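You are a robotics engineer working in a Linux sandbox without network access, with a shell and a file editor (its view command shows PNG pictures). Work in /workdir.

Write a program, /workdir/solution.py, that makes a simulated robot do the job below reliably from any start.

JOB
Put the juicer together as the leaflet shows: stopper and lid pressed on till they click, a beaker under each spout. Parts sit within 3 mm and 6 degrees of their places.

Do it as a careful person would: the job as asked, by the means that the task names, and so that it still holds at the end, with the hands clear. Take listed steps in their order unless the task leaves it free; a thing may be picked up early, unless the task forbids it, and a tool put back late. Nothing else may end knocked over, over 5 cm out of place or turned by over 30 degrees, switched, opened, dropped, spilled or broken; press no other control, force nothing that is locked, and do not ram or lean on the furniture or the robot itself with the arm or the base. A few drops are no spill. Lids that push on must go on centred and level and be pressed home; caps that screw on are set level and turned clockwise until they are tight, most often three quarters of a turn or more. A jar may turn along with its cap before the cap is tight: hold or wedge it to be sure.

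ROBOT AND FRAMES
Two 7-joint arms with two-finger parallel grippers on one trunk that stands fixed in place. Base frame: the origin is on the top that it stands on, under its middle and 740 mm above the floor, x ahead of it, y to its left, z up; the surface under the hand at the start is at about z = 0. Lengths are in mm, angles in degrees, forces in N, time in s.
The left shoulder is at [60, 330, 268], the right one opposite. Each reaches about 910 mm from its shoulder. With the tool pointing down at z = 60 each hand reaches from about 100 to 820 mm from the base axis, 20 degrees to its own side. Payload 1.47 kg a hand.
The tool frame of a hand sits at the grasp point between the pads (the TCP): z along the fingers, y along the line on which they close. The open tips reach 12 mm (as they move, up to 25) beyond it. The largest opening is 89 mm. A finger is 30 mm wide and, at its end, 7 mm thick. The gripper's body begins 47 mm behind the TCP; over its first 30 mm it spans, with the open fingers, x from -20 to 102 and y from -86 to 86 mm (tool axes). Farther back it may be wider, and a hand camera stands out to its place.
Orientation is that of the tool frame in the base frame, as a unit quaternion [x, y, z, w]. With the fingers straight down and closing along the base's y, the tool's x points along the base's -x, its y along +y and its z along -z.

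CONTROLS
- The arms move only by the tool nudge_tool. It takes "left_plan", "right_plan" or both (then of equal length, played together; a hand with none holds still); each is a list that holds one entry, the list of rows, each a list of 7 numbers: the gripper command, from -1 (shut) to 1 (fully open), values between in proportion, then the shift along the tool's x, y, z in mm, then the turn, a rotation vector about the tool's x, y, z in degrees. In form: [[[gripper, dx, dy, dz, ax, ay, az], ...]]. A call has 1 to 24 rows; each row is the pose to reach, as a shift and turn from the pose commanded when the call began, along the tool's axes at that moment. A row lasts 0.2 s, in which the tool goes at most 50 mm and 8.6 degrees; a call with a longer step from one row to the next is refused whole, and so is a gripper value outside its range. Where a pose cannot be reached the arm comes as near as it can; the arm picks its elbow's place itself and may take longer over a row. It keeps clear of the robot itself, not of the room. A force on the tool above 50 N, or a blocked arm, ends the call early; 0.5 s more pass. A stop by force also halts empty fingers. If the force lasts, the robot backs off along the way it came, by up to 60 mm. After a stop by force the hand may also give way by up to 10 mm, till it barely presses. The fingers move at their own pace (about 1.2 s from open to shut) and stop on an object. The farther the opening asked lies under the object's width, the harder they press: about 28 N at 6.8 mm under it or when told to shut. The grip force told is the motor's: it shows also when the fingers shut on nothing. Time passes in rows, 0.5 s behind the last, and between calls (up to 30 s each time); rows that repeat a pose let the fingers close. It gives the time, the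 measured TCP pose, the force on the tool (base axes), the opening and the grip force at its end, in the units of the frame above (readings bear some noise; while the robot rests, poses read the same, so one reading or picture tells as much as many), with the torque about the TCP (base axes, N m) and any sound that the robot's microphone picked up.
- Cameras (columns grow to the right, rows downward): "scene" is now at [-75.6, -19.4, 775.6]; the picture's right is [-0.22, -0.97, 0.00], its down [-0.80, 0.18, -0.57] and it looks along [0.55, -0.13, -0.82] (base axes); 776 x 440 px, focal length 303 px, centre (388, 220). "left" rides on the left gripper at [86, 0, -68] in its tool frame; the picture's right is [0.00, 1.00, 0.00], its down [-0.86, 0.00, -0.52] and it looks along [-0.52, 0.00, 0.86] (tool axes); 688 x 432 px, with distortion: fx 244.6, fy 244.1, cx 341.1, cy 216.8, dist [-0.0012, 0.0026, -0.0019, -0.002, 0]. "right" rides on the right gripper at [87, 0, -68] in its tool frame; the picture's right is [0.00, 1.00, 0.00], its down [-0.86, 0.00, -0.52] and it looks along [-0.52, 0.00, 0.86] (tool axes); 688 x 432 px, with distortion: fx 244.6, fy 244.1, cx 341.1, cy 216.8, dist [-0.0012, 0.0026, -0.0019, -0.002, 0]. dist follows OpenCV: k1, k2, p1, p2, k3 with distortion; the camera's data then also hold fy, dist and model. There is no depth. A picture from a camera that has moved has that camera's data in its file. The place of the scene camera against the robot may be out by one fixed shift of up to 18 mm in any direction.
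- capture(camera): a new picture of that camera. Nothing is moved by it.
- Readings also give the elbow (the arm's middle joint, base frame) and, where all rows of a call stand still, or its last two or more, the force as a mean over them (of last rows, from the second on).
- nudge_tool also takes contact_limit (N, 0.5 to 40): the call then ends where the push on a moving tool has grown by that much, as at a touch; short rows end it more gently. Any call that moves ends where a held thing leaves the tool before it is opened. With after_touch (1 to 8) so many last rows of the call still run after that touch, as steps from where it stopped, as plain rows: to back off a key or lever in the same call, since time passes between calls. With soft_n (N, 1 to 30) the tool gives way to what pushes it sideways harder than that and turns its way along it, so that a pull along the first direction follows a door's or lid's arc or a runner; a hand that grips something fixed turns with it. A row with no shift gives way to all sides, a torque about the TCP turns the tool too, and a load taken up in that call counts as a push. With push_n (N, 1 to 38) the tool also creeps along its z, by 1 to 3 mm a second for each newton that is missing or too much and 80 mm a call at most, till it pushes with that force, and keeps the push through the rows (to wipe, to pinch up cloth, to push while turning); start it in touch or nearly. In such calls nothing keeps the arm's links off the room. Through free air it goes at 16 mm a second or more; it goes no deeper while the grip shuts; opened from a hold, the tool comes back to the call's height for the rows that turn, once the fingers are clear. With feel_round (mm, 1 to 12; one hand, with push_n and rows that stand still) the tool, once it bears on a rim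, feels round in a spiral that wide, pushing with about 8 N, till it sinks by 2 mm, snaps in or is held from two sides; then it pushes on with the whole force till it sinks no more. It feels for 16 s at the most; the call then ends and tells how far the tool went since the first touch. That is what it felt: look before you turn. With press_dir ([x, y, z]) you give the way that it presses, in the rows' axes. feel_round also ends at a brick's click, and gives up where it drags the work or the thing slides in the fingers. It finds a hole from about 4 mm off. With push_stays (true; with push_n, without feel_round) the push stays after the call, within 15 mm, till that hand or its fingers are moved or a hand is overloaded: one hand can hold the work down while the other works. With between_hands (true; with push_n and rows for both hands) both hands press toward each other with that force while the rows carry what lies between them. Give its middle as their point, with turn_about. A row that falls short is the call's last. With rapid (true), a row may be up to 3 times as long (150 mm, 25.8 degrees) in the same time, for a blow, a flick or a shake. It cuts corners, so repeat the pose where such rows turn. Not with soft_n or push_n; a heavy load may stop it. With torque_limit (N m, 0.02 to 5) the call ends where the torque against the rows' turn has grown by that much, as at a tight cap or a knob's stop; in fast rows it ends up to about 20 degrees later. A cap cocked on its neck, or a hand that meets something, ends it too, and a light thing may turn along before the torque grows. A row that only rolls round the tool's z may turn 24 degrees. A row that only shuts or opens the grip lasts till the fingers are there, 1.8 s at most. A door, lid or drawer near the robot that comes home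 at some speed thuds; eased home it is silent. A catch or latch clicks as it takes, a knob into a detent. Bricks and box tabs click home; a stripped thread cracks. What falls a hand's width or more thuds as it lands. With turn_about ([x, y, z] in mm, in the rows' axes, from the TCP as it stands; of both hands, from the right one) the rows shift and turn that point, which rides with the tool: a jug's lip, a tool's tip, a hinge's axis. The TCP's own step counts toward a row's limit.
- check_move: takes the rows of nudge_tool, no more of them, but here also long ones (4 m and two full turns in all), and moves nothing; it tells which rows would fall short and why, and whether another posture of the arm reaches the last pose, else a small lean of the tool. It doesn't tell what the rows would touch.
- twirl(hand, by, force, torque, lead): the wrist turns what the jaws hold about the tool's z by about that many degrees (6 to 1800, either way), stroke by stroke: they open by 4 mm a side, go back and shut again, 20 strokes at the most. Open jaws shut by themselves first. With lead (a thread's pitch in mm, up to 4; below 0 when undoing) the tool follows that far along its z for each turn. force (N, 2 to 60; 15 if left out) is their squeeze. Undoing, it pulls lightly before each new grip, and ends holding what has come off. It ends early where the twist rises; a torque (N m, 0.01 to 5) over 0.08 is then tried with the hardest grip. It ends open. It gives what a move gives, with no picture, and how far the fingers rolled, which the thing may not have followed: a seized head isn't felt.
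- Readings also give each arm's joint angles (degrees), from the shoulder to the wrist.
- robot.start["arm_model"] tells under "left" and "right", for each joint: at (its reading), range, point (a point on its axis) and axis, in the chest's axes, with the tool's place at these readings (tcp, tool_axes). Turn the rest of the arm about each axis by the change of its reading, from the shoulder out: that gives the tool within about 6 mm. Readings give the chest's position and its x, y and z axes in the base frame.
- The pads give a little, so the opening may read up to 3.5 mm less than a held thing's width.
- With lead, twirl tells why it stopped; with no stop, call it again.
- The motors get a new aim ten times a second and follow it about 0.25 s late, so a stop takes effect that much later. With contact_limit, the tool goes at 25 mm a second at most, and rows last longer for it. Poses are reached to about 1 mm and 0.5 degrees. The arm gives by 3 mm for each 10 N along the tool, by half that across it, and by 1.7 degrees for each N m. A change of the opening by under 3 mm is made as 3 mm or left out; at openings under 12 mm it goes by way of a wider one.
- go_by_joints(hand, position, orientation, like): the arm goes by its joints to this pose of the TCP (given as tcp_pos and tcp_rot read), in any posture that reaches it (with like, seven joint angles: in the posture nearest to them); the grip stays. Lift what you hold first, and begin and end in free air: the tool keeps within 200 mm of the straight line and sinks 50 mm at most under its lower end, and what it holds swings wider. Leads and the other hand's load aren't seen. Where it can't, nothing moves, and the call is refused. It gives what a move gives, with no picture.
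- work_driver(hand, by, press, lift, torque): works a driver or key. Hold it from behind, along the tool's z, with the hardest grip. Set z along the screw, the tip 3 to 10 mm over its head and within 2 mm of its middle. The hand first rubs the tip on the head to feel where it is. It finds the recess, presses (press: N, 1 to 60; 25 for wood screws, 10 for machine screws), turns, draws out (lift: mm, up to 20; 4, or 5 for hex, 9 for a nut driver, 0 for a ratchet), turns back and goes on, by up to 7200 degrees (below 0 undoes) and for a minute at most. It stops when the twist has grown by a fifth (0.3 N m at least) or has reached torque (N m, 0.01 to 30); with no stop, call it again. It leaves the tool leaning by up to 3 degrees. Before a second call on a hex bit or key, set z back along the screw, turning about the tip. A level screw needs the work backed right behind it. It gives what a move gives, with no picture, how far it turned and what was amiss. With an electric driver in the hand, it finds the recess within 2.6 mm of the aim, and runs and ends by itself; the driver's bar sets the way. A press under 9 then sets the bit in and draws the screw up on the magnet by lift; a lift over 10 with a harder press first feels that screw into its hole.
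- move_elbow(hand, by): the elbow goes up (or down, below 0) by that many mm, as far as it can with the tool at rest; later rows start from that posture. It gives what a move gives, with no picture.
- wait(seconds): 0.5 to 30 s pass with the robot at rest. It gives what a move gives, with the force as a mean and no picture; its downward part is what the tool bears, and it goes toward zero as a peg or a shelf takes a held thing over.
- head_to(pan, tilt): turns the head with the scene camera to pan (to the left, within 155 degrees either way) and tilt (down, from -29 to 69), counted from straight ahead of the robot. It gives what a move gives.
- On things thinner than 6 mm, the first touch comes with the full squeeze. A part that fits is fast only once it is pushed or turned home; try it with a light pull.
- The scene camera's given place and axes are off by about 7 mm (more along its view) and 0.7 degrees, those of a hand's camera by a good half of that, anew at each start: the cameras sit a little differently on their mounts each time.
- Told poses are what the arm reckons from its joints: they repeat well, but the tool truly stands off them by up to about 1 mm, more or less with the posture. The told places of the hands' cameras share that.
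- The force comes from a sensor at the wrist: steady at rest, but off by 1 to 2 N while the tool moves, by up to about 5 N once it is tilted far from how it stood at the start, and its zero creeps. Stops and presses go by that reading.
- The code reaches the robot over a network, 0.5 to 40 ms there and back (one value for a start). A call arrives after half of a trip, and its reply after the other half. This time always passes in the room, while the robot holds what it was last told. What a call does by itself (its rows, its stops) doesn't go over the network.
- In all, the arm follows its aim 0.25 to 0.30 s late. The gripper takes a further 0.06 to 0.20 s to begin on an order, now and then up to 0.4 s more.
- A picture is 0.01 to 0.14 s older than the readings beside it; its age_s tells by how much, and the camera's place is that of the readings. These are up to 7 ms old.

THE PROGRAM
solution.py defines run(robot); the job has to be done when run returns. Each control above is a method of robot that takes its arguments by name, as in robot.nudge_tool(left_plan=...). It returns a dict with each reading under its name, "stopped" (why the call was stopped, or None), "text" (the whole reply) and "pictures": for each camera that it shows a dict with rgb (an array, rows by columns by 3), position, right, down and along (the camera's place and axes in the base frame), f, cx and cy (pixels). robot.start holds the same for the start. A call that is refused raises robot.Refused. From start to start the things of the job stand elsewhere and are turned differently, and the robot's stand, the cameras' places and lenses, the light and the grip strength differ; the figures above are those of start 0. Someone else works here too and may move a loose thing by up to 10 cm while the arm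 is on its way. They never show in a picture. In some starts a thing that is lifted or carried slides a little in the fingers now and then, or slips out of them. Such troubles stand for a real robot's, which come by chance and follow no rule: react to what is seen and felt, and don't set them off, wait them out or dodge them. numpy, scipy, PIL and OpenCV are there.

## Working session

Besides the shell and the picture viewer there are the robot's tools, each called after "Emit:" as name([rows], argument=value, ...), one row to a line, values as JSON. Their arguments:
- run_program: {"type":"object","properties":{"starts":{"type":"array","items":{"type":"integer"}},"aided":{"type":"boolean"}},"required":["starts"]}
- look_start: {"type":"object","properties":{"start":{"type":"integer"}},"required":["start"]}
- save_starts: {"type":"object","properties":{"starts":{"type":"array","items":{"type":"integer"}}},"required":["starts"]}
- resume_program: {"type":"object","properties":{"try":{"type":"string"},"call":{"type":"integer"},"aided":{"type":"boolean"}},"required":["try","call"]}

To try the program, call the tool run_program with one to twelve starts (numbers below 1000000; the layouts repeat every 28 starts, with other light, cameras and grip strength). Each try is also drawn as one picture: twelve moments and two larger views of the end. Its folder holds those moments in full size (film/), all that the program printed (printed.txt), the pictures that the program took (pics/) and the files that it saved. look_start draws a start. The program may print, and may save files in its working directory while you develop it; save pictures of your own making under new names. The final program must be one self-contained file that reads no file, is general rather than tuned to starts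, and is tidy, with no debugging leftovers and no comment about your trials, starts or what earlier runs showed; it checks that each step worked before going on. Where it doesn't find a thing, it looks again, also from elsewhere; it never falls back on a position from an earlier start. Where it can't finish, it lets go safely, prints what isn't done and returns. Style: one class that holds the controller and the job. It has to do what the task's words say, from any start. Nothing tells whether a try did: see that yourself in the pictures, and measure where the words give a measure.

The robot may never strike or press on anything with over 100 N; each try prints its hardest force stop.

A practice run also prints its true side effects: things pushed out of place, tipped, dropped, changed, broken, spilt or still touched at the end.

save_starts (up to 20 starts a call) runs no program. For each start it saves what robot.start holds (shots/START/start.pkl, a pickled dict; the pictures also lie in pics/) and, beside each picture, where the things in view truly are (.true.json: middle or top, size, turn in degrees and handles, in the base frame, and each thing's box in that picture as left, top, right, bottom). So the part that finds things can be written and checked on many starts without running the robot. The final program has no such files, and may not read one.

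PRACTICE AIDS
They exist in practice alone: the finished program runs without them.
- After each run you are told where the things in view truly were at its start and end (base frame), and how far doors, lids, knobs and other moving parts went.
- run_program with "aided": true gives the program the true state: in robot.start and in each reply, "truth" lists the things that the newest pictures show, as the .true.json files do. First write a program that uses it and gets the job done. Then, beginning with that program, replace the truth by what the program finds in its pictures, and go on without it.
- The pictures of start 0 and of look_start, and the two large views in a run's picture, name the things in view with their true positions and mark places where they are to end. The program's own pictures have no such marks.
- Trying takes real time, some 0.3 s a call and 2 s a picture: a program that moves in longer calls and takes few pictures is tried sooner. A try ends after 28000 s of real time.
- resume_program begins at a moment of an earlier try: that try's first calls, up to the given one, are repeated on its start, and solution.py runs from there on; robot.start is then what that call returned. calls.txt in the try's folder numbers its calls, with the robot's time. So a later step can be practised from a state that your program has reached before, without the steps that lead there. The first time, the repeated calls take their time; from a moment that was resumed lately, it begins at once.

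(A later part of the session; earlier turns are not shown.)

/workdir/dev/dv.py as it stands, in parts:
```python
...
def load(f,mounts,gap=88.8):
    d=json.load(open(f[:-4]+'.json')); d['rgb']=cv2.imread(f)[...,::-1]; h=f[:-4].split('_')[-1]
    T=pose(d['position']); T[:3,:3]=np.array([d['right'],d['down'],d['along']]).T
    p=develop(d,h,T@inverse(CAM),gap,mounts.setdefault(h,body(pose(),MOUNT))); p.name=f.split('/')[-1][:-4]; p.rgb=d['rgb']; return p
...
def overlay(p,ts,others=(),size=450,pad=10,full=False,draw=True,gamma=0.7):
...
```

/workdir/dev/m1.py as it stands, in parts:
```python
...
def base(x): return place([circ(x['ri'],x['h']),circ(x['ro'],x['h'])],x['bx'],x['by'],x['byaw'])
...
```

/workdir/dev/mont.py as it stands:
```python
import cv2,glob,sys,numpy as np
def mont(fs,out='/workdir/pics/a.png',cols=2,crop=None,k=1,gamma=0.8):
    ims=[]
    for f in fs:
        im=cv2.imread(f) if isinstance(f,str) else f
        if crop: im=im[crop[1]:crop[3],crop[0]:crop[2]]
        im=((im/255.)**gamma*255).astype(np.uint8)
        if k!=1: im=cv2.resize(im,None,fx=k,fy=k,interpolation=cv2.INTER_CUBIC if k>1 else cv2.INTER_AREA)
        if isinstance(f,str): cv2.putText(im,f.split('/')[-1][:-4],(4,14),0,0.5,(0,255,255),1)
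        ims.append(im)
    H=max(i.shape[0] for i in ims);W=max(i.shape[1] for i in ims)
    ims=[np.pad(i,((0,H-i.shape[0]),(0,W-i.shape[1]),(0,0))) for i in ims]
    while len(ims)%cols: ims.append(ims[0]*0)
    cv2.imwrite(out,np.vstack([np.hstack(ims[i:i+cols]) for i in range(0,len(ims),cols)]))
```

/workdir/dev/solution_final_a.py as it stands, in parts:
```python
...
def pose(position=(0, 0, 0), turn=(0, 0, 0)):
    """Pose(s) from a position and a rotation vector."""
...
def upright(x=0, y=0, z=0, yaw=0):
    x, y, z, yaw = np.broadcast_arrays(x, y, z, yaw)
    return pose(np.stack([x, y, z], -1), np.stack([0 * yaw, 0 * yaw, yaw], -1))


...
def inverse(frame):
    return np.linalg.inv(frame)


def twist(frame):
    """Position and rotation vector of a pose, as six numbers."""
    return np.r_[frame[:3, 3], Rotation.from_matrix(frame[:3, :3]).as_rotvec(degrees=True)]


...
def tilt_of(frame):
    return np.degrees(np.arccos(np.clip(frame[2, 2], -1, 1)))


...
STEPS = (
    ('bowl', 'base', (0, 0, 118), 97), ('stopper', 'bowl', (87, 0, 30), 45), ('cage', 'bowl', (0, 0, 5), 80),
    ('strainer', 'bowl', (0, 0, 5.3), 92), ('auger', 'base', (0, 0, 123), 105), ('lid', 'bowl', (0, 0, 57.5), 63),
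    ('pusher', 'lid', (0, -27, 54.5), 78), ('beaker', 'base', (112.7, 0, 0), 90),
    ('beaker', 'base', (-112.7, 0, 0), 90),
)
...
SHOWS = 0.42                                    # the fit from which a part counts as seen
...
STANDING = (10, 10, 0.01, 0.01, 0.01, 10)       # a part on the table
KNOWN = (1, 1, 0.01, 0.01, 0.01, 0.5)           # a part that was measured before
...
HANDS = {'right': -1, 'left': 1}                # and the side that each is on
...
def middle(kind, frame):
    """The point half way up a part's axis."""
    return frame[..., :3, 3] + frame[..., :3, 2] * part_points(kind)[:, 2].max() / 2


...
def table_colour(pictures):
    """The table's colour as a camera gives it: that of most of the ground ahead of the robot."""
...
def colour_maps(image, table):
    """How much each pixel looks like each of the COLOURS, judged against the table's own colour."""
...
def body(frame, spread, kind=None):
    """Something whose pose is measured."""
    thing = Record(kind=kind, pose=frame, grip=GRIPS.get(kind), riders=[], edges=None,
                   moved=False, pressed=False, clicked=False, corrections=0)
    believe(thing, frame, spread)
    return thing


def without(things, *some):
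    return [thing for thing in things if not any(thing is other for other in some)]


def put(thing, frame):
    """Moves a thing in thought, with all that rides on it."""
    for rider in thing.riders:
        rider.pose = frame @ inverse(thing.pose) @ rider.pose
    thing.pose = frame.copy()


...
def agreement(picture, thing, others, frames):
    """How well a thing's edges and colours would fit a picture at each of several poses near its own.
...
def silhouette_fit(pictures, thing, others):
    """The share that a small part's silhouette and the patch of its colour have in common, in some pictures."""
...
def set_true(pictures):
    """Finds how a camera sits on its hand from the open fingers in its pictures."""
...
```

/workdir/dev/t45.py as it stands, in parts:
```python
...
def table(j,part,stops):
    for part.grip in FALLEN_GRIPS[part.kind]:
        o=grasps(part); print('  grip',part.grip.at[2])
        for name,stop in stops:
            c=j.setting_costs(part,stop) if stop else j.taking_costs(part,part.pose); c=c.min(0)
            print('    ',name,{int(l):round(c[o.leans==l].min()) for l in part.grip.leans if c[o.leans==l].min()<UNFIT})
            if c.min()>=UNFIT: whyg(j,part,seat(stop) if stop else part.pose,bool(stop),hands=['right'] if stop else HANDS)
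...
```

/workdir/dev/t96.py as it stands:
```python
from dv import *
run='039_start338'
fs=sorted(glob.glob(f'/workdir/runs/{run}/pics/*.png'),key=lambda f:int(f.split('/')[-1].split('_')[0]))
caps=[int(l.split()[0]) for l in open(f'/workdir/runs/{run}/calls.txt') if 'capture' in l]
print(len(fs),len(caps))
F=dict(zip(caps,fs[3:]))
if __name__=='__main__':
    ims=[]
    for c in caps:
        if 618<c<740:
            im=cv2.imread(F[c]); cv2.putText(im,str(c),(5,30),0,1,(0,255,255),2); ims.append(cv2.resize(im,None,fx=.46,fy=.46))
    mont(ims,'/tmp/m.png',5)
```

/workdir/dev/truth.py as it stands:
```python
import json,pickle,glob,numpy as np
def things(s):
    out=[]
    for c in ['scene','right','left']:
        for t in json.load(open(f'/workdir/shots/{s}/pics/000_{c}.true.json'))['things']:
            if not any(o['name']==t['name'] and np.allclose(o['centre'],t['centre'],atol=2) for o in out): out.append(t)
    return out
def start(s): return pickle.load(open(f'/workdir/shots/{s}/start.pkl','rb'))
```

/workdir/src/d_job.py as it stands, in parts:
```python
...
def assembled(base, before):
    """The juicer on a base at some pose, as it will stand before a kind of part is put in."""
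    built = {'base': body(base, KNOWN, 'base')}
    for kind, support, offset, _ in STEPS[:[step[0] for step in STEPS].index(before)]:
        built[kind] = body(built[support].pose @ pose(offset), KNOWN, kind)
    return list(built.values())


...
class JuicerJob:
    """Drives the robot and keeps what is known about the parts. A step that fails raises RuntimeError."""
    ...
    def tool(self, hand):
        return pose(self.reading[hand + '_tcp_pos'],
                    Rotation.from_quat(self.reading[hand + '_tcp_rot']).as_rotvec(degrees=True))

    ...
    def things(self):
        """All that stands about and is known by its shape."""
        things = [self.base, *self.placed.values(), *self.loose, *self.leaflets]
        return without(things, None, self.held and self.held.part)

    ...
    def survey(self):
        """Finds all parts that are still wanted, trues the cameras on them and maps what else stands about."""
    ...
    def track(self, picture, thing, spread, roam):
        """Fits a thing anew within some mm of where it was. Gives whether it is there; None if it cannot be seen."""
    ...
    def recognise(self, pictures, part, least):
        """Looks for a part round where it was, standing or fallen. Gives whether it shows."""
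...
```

View /tmp/m.png

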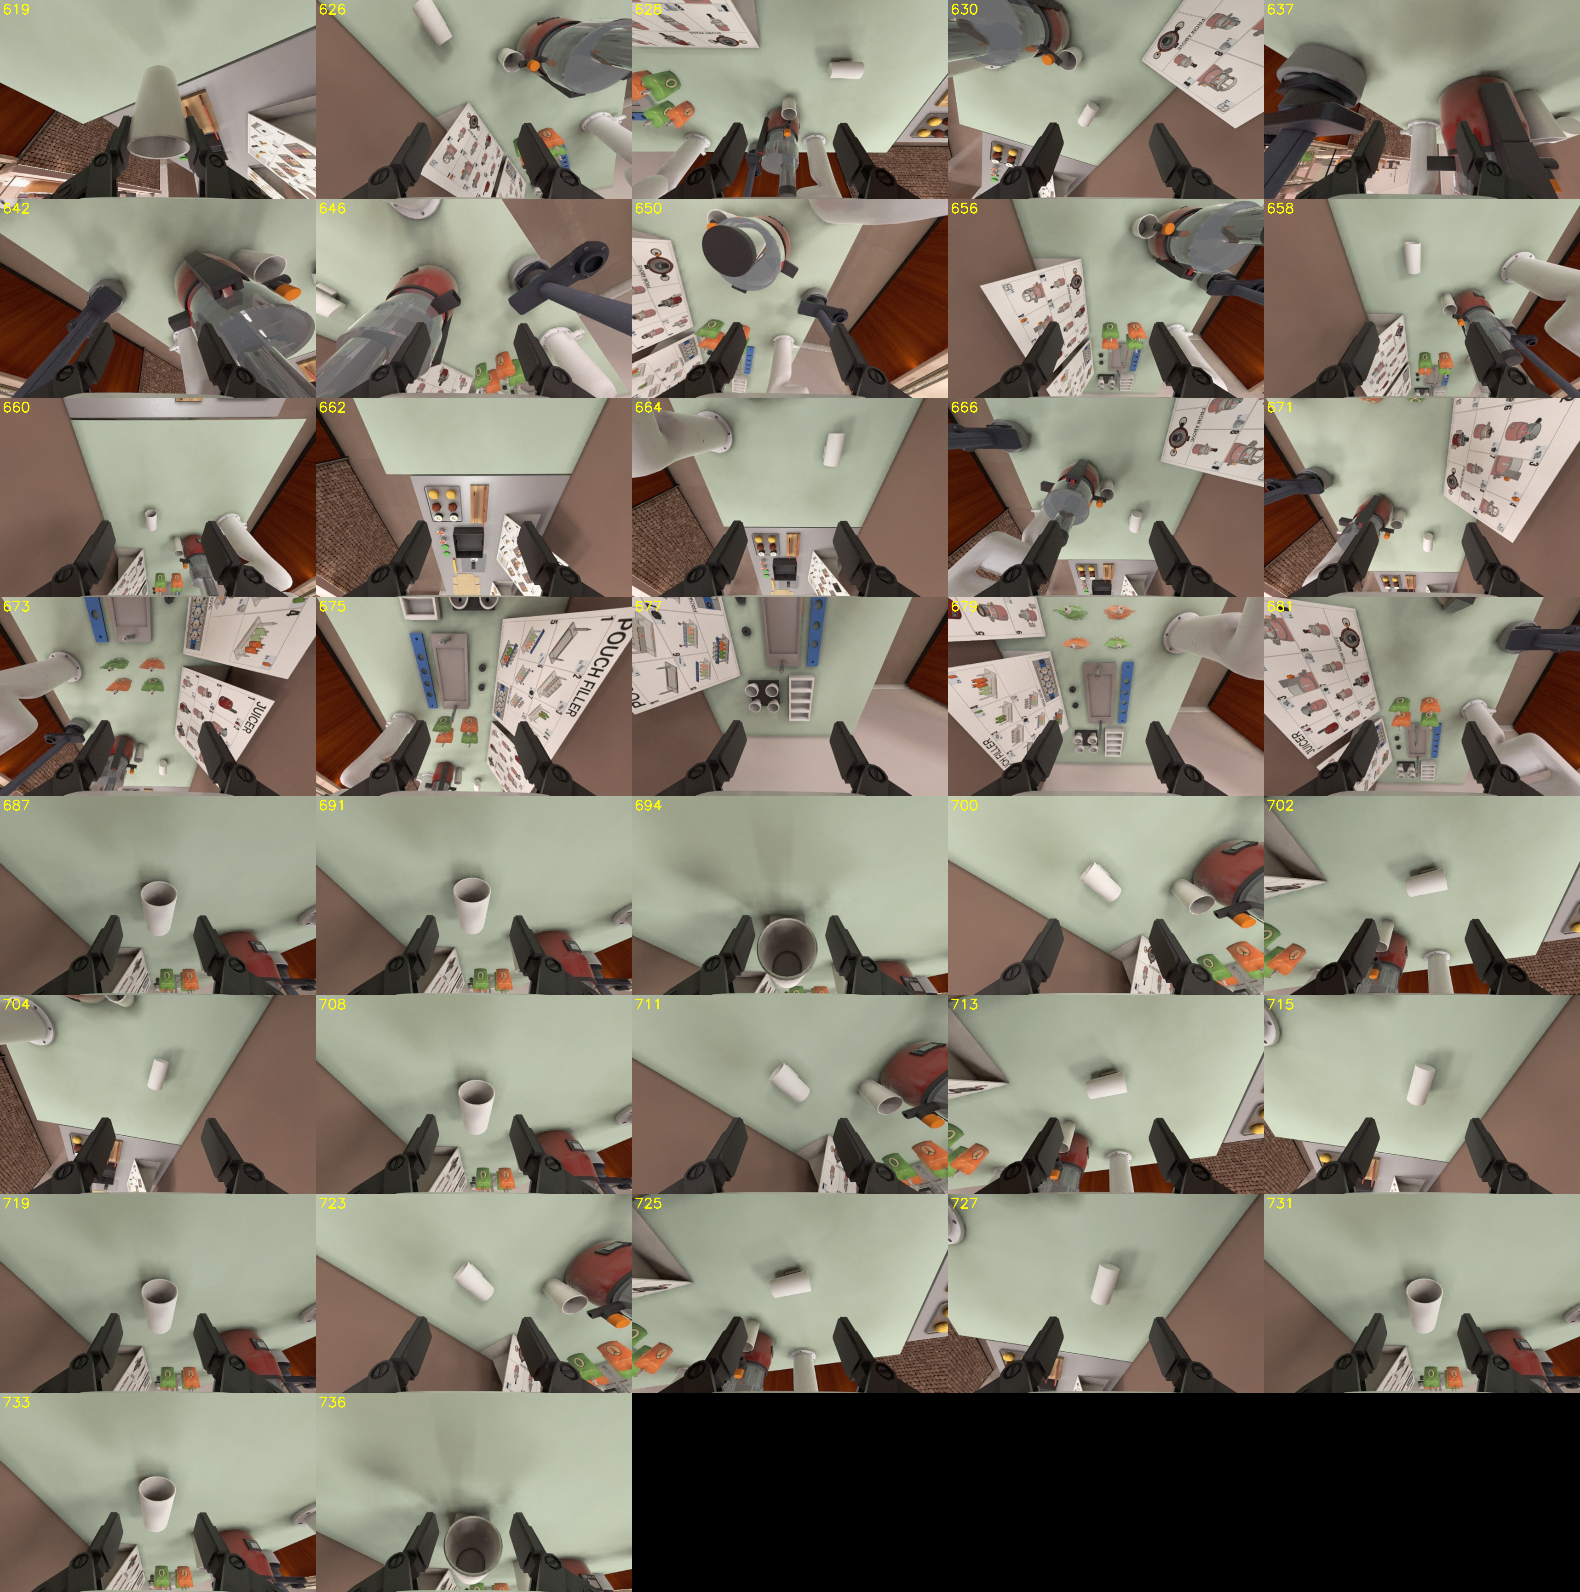

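```bash
cd /workdir/dev && ls ../shots | tr '\n' ' '; cat > t97.py <<'E'
from t96 import *
import dv
class Dm:
    def __getattr__(s,k): return lambda *a,**kw: None
dv.D=Dm()
def setup():
    J=JuicerJob(Record(start=TR.start(2),Refused=KeyError))
    def tour(cs):
        ps=[load(F[c],J.mounts) for c in cs]; J.tours+=1
        for h in HANDS:
            own=[p for p in ps if p.hand==h]
            if h not in J.table: set_true(own); J.table[h]=table_colour(own)
            for p in own: p.colours=colour_maps(p.image,J.table[h])
        return ps
    J.tour=lambda: tour(caps[:12]); J.survey()
    k=next(i for i in range(13,30) if all(caps[i+j+1]-caps[i+j]<8 for j in range(11)) and load(F[caps[i]],J.mounts).tool[2,3]>395)
    J.tour=lambda: tour(caps[k:k+12]); J.survey()
    print(k,[(t.kind,t.pose[:2,3].round()) for t in J.things()])
    built=assembled(J.base.pose,'beaker')[1:]; J.base.riders=built
    J.placed={s:b for s,b in zip(STEPS,built+[body(J.base.pose@pose(STEPS[7][2]),KNOWN,'beaker')])}
    J.part=body(upright(450,-300),STANDING,'beaker'); J.loose=[J.part]
    J.goal=Record(support=J.base,offset=STEPS[8][2],rise=90,drop=0,final=True)
    return J
def pics(J,cs):
    ps=[load(F[c],J.mounts) for c in cs]
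    for p in ps: p.colours=colour_maps(p.image,J.table[p.hand])
    return ps
if __name__=='__main__':
    J=setup()
    dv.D.recognised=lambda j,part,c: print('  ',*[f'{t.fit:.2f}@{middle(t.kind,t.pose).round()}t{tilt_of(t.pose):.0f}' for t in c])
    for cs in ([626,628,630],[700,702,704],[711,713,715]):
        put(J.part,upright(450,-300)); t0=time.time()
        print(cs,J.recognise(pics(J,cs),J.part,SHOWS),middle('beaker',J.part.pose),tilt_of(J.part.pose),time.time()-t0)
    for c in (687,694,708,719,736):
        b=J.part.pose.copy(); dv.D.tracked=lambda j,p,t,before,fit,w: print(c,round(fit,2),round(w),twist(inverse(before)@t.pose)); J.track(pics(J,[c])[0],J.part,STANDING,6); put(J.part,b)
E
OMP_NUM_THREADS=1 python3 t97.py
```

```text
0 1 10 11 12 13 14 15 16 17 18 19 2 20 21 22 23 24 25 26 27 3 4 5 6 7 8 9 220 217
14 [('base', array([ 227., -157.])), ('strainer', array([433.,  23.])), ('stopper', array([ 352., -286.])), ('beaker', array([ 602., -218.])), ('beaker', array([ 336., -707.])), ('pusher', array([380., 134.])), ('auger', array([169.,  72.])), ('cage', array([299.,  34.])), ('bowl', array([ 230., -451.])), ('lid', array([ 618., -465.])), ('leaflet', array([548., 125.])), ('leaflet', array([546., 595.]))]
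   -0.01@[ 455. -289.   50.]t0 0.20@[ 479. -412.   27.]t88 0.40@[ 478. -376.   27.]t88 0.19@[281. 306.  27.]t88 0.76@[129. -84.  27.]t88
[626, 628, 630] True [129.42 -83.81  27.09] 88.28137706802902 8.871335506439209
   -0.02@[ 457. -306.   50.]t0 0.41@[ 486. -371.   27.]t88 0.32@[ 483. -389.   27.]t88 0.07@[ 386. -779.   27.]t88
[700, 702, 704] False [ 450. -300.   50.] 0.0 7.155152320861816
   -0.03@[ 458. -306.   50.]t0 0.38@[ 484. -375.   27.]t88 0.37@[ 487. -388.   27.]t88
[711, 713, 715] False [ 450. -300.   50.] 0.0 8.434123992919922
687 0.05 451 [-6.62  5.68  0.    0.    0.    0.  ]
694 -0.06 158 [ 4.19 -3.19 -0.    0.   -0.    0.  ]
708 0.06 450 [-3.06  6.84  0.   -0.   -0.    0.  ]
719 0.05 449 [-3.49  9.75  0.    0.    0.    0.  ]
736 -0.05 157 [-3.36 -1.87 -0.   -0.    0.   -0.  ]
```

```bash
cd /workdir/dev && cat > t98.py <<'E'
from t97 import *
J=setup(); ps=pics(J,[626,628,630]); J.recognise(ps,J.part,SHOWS); o=without(J.things(),J.part)
print([agreement(p,J.part,o,J.part.pose[None]) for p in ps], silhouette_fit(ps,J.part,o))
mont([overlay(p,[J.part],o,pad=60,size=400) for p in ps],'/tmp/m.png',3)
E
OMP_NUM_THREADS=1 python3 t98.py
```

```text
220 217
14 [('base', array([ 227., -157.])), ('strainer', array([433.,  23.])), ('stopper', array([ 352., -286.])), ('beaker', array([ 602., -218.])), ('beaker', array([ 336., -707.])), ('pusher', array([380., 134.])), ('auger', array([169.,  72.])), ('cage', array([299.,  34.])), ('bowl', array([ 230., -451.])), ('lid', array([ 618., -465.])), ('leaflet', array([548., 125.])), ('leaflet', array([546., 595.]))]
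[(array([0.]), 0), (array([0.93]), np.float64(100.22567476383765)), (array([0.]), 0)] 0.0
```

View /tmp/m.png

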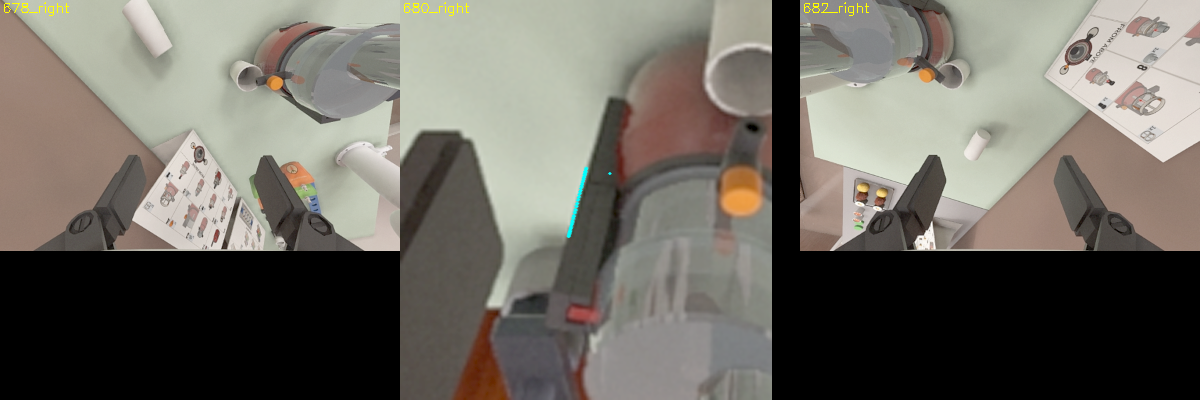

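```bash
cd /workdir && cmp solution.py dev/solution_final_a.py && echo same && python3 dev/lint.py; wc -l solution.py src/*.py; ls runs | tail -15
```

```text
same
lines 2212 long []
unused ['__init__']
never read [None]
debug []
  2212 solution.py
    86 src/a_geom.py
   426 src/b_model.py
   591 src/c_vis.py
  1141 src/d_job.py
  4456 total
038_start335
038_start336
038_start337
039_start338
039_start339
039_start340
039_start341
039_start342
039_start343
039_start344
039_start345
039_start346
039_start347
039_start348
039_start349
```

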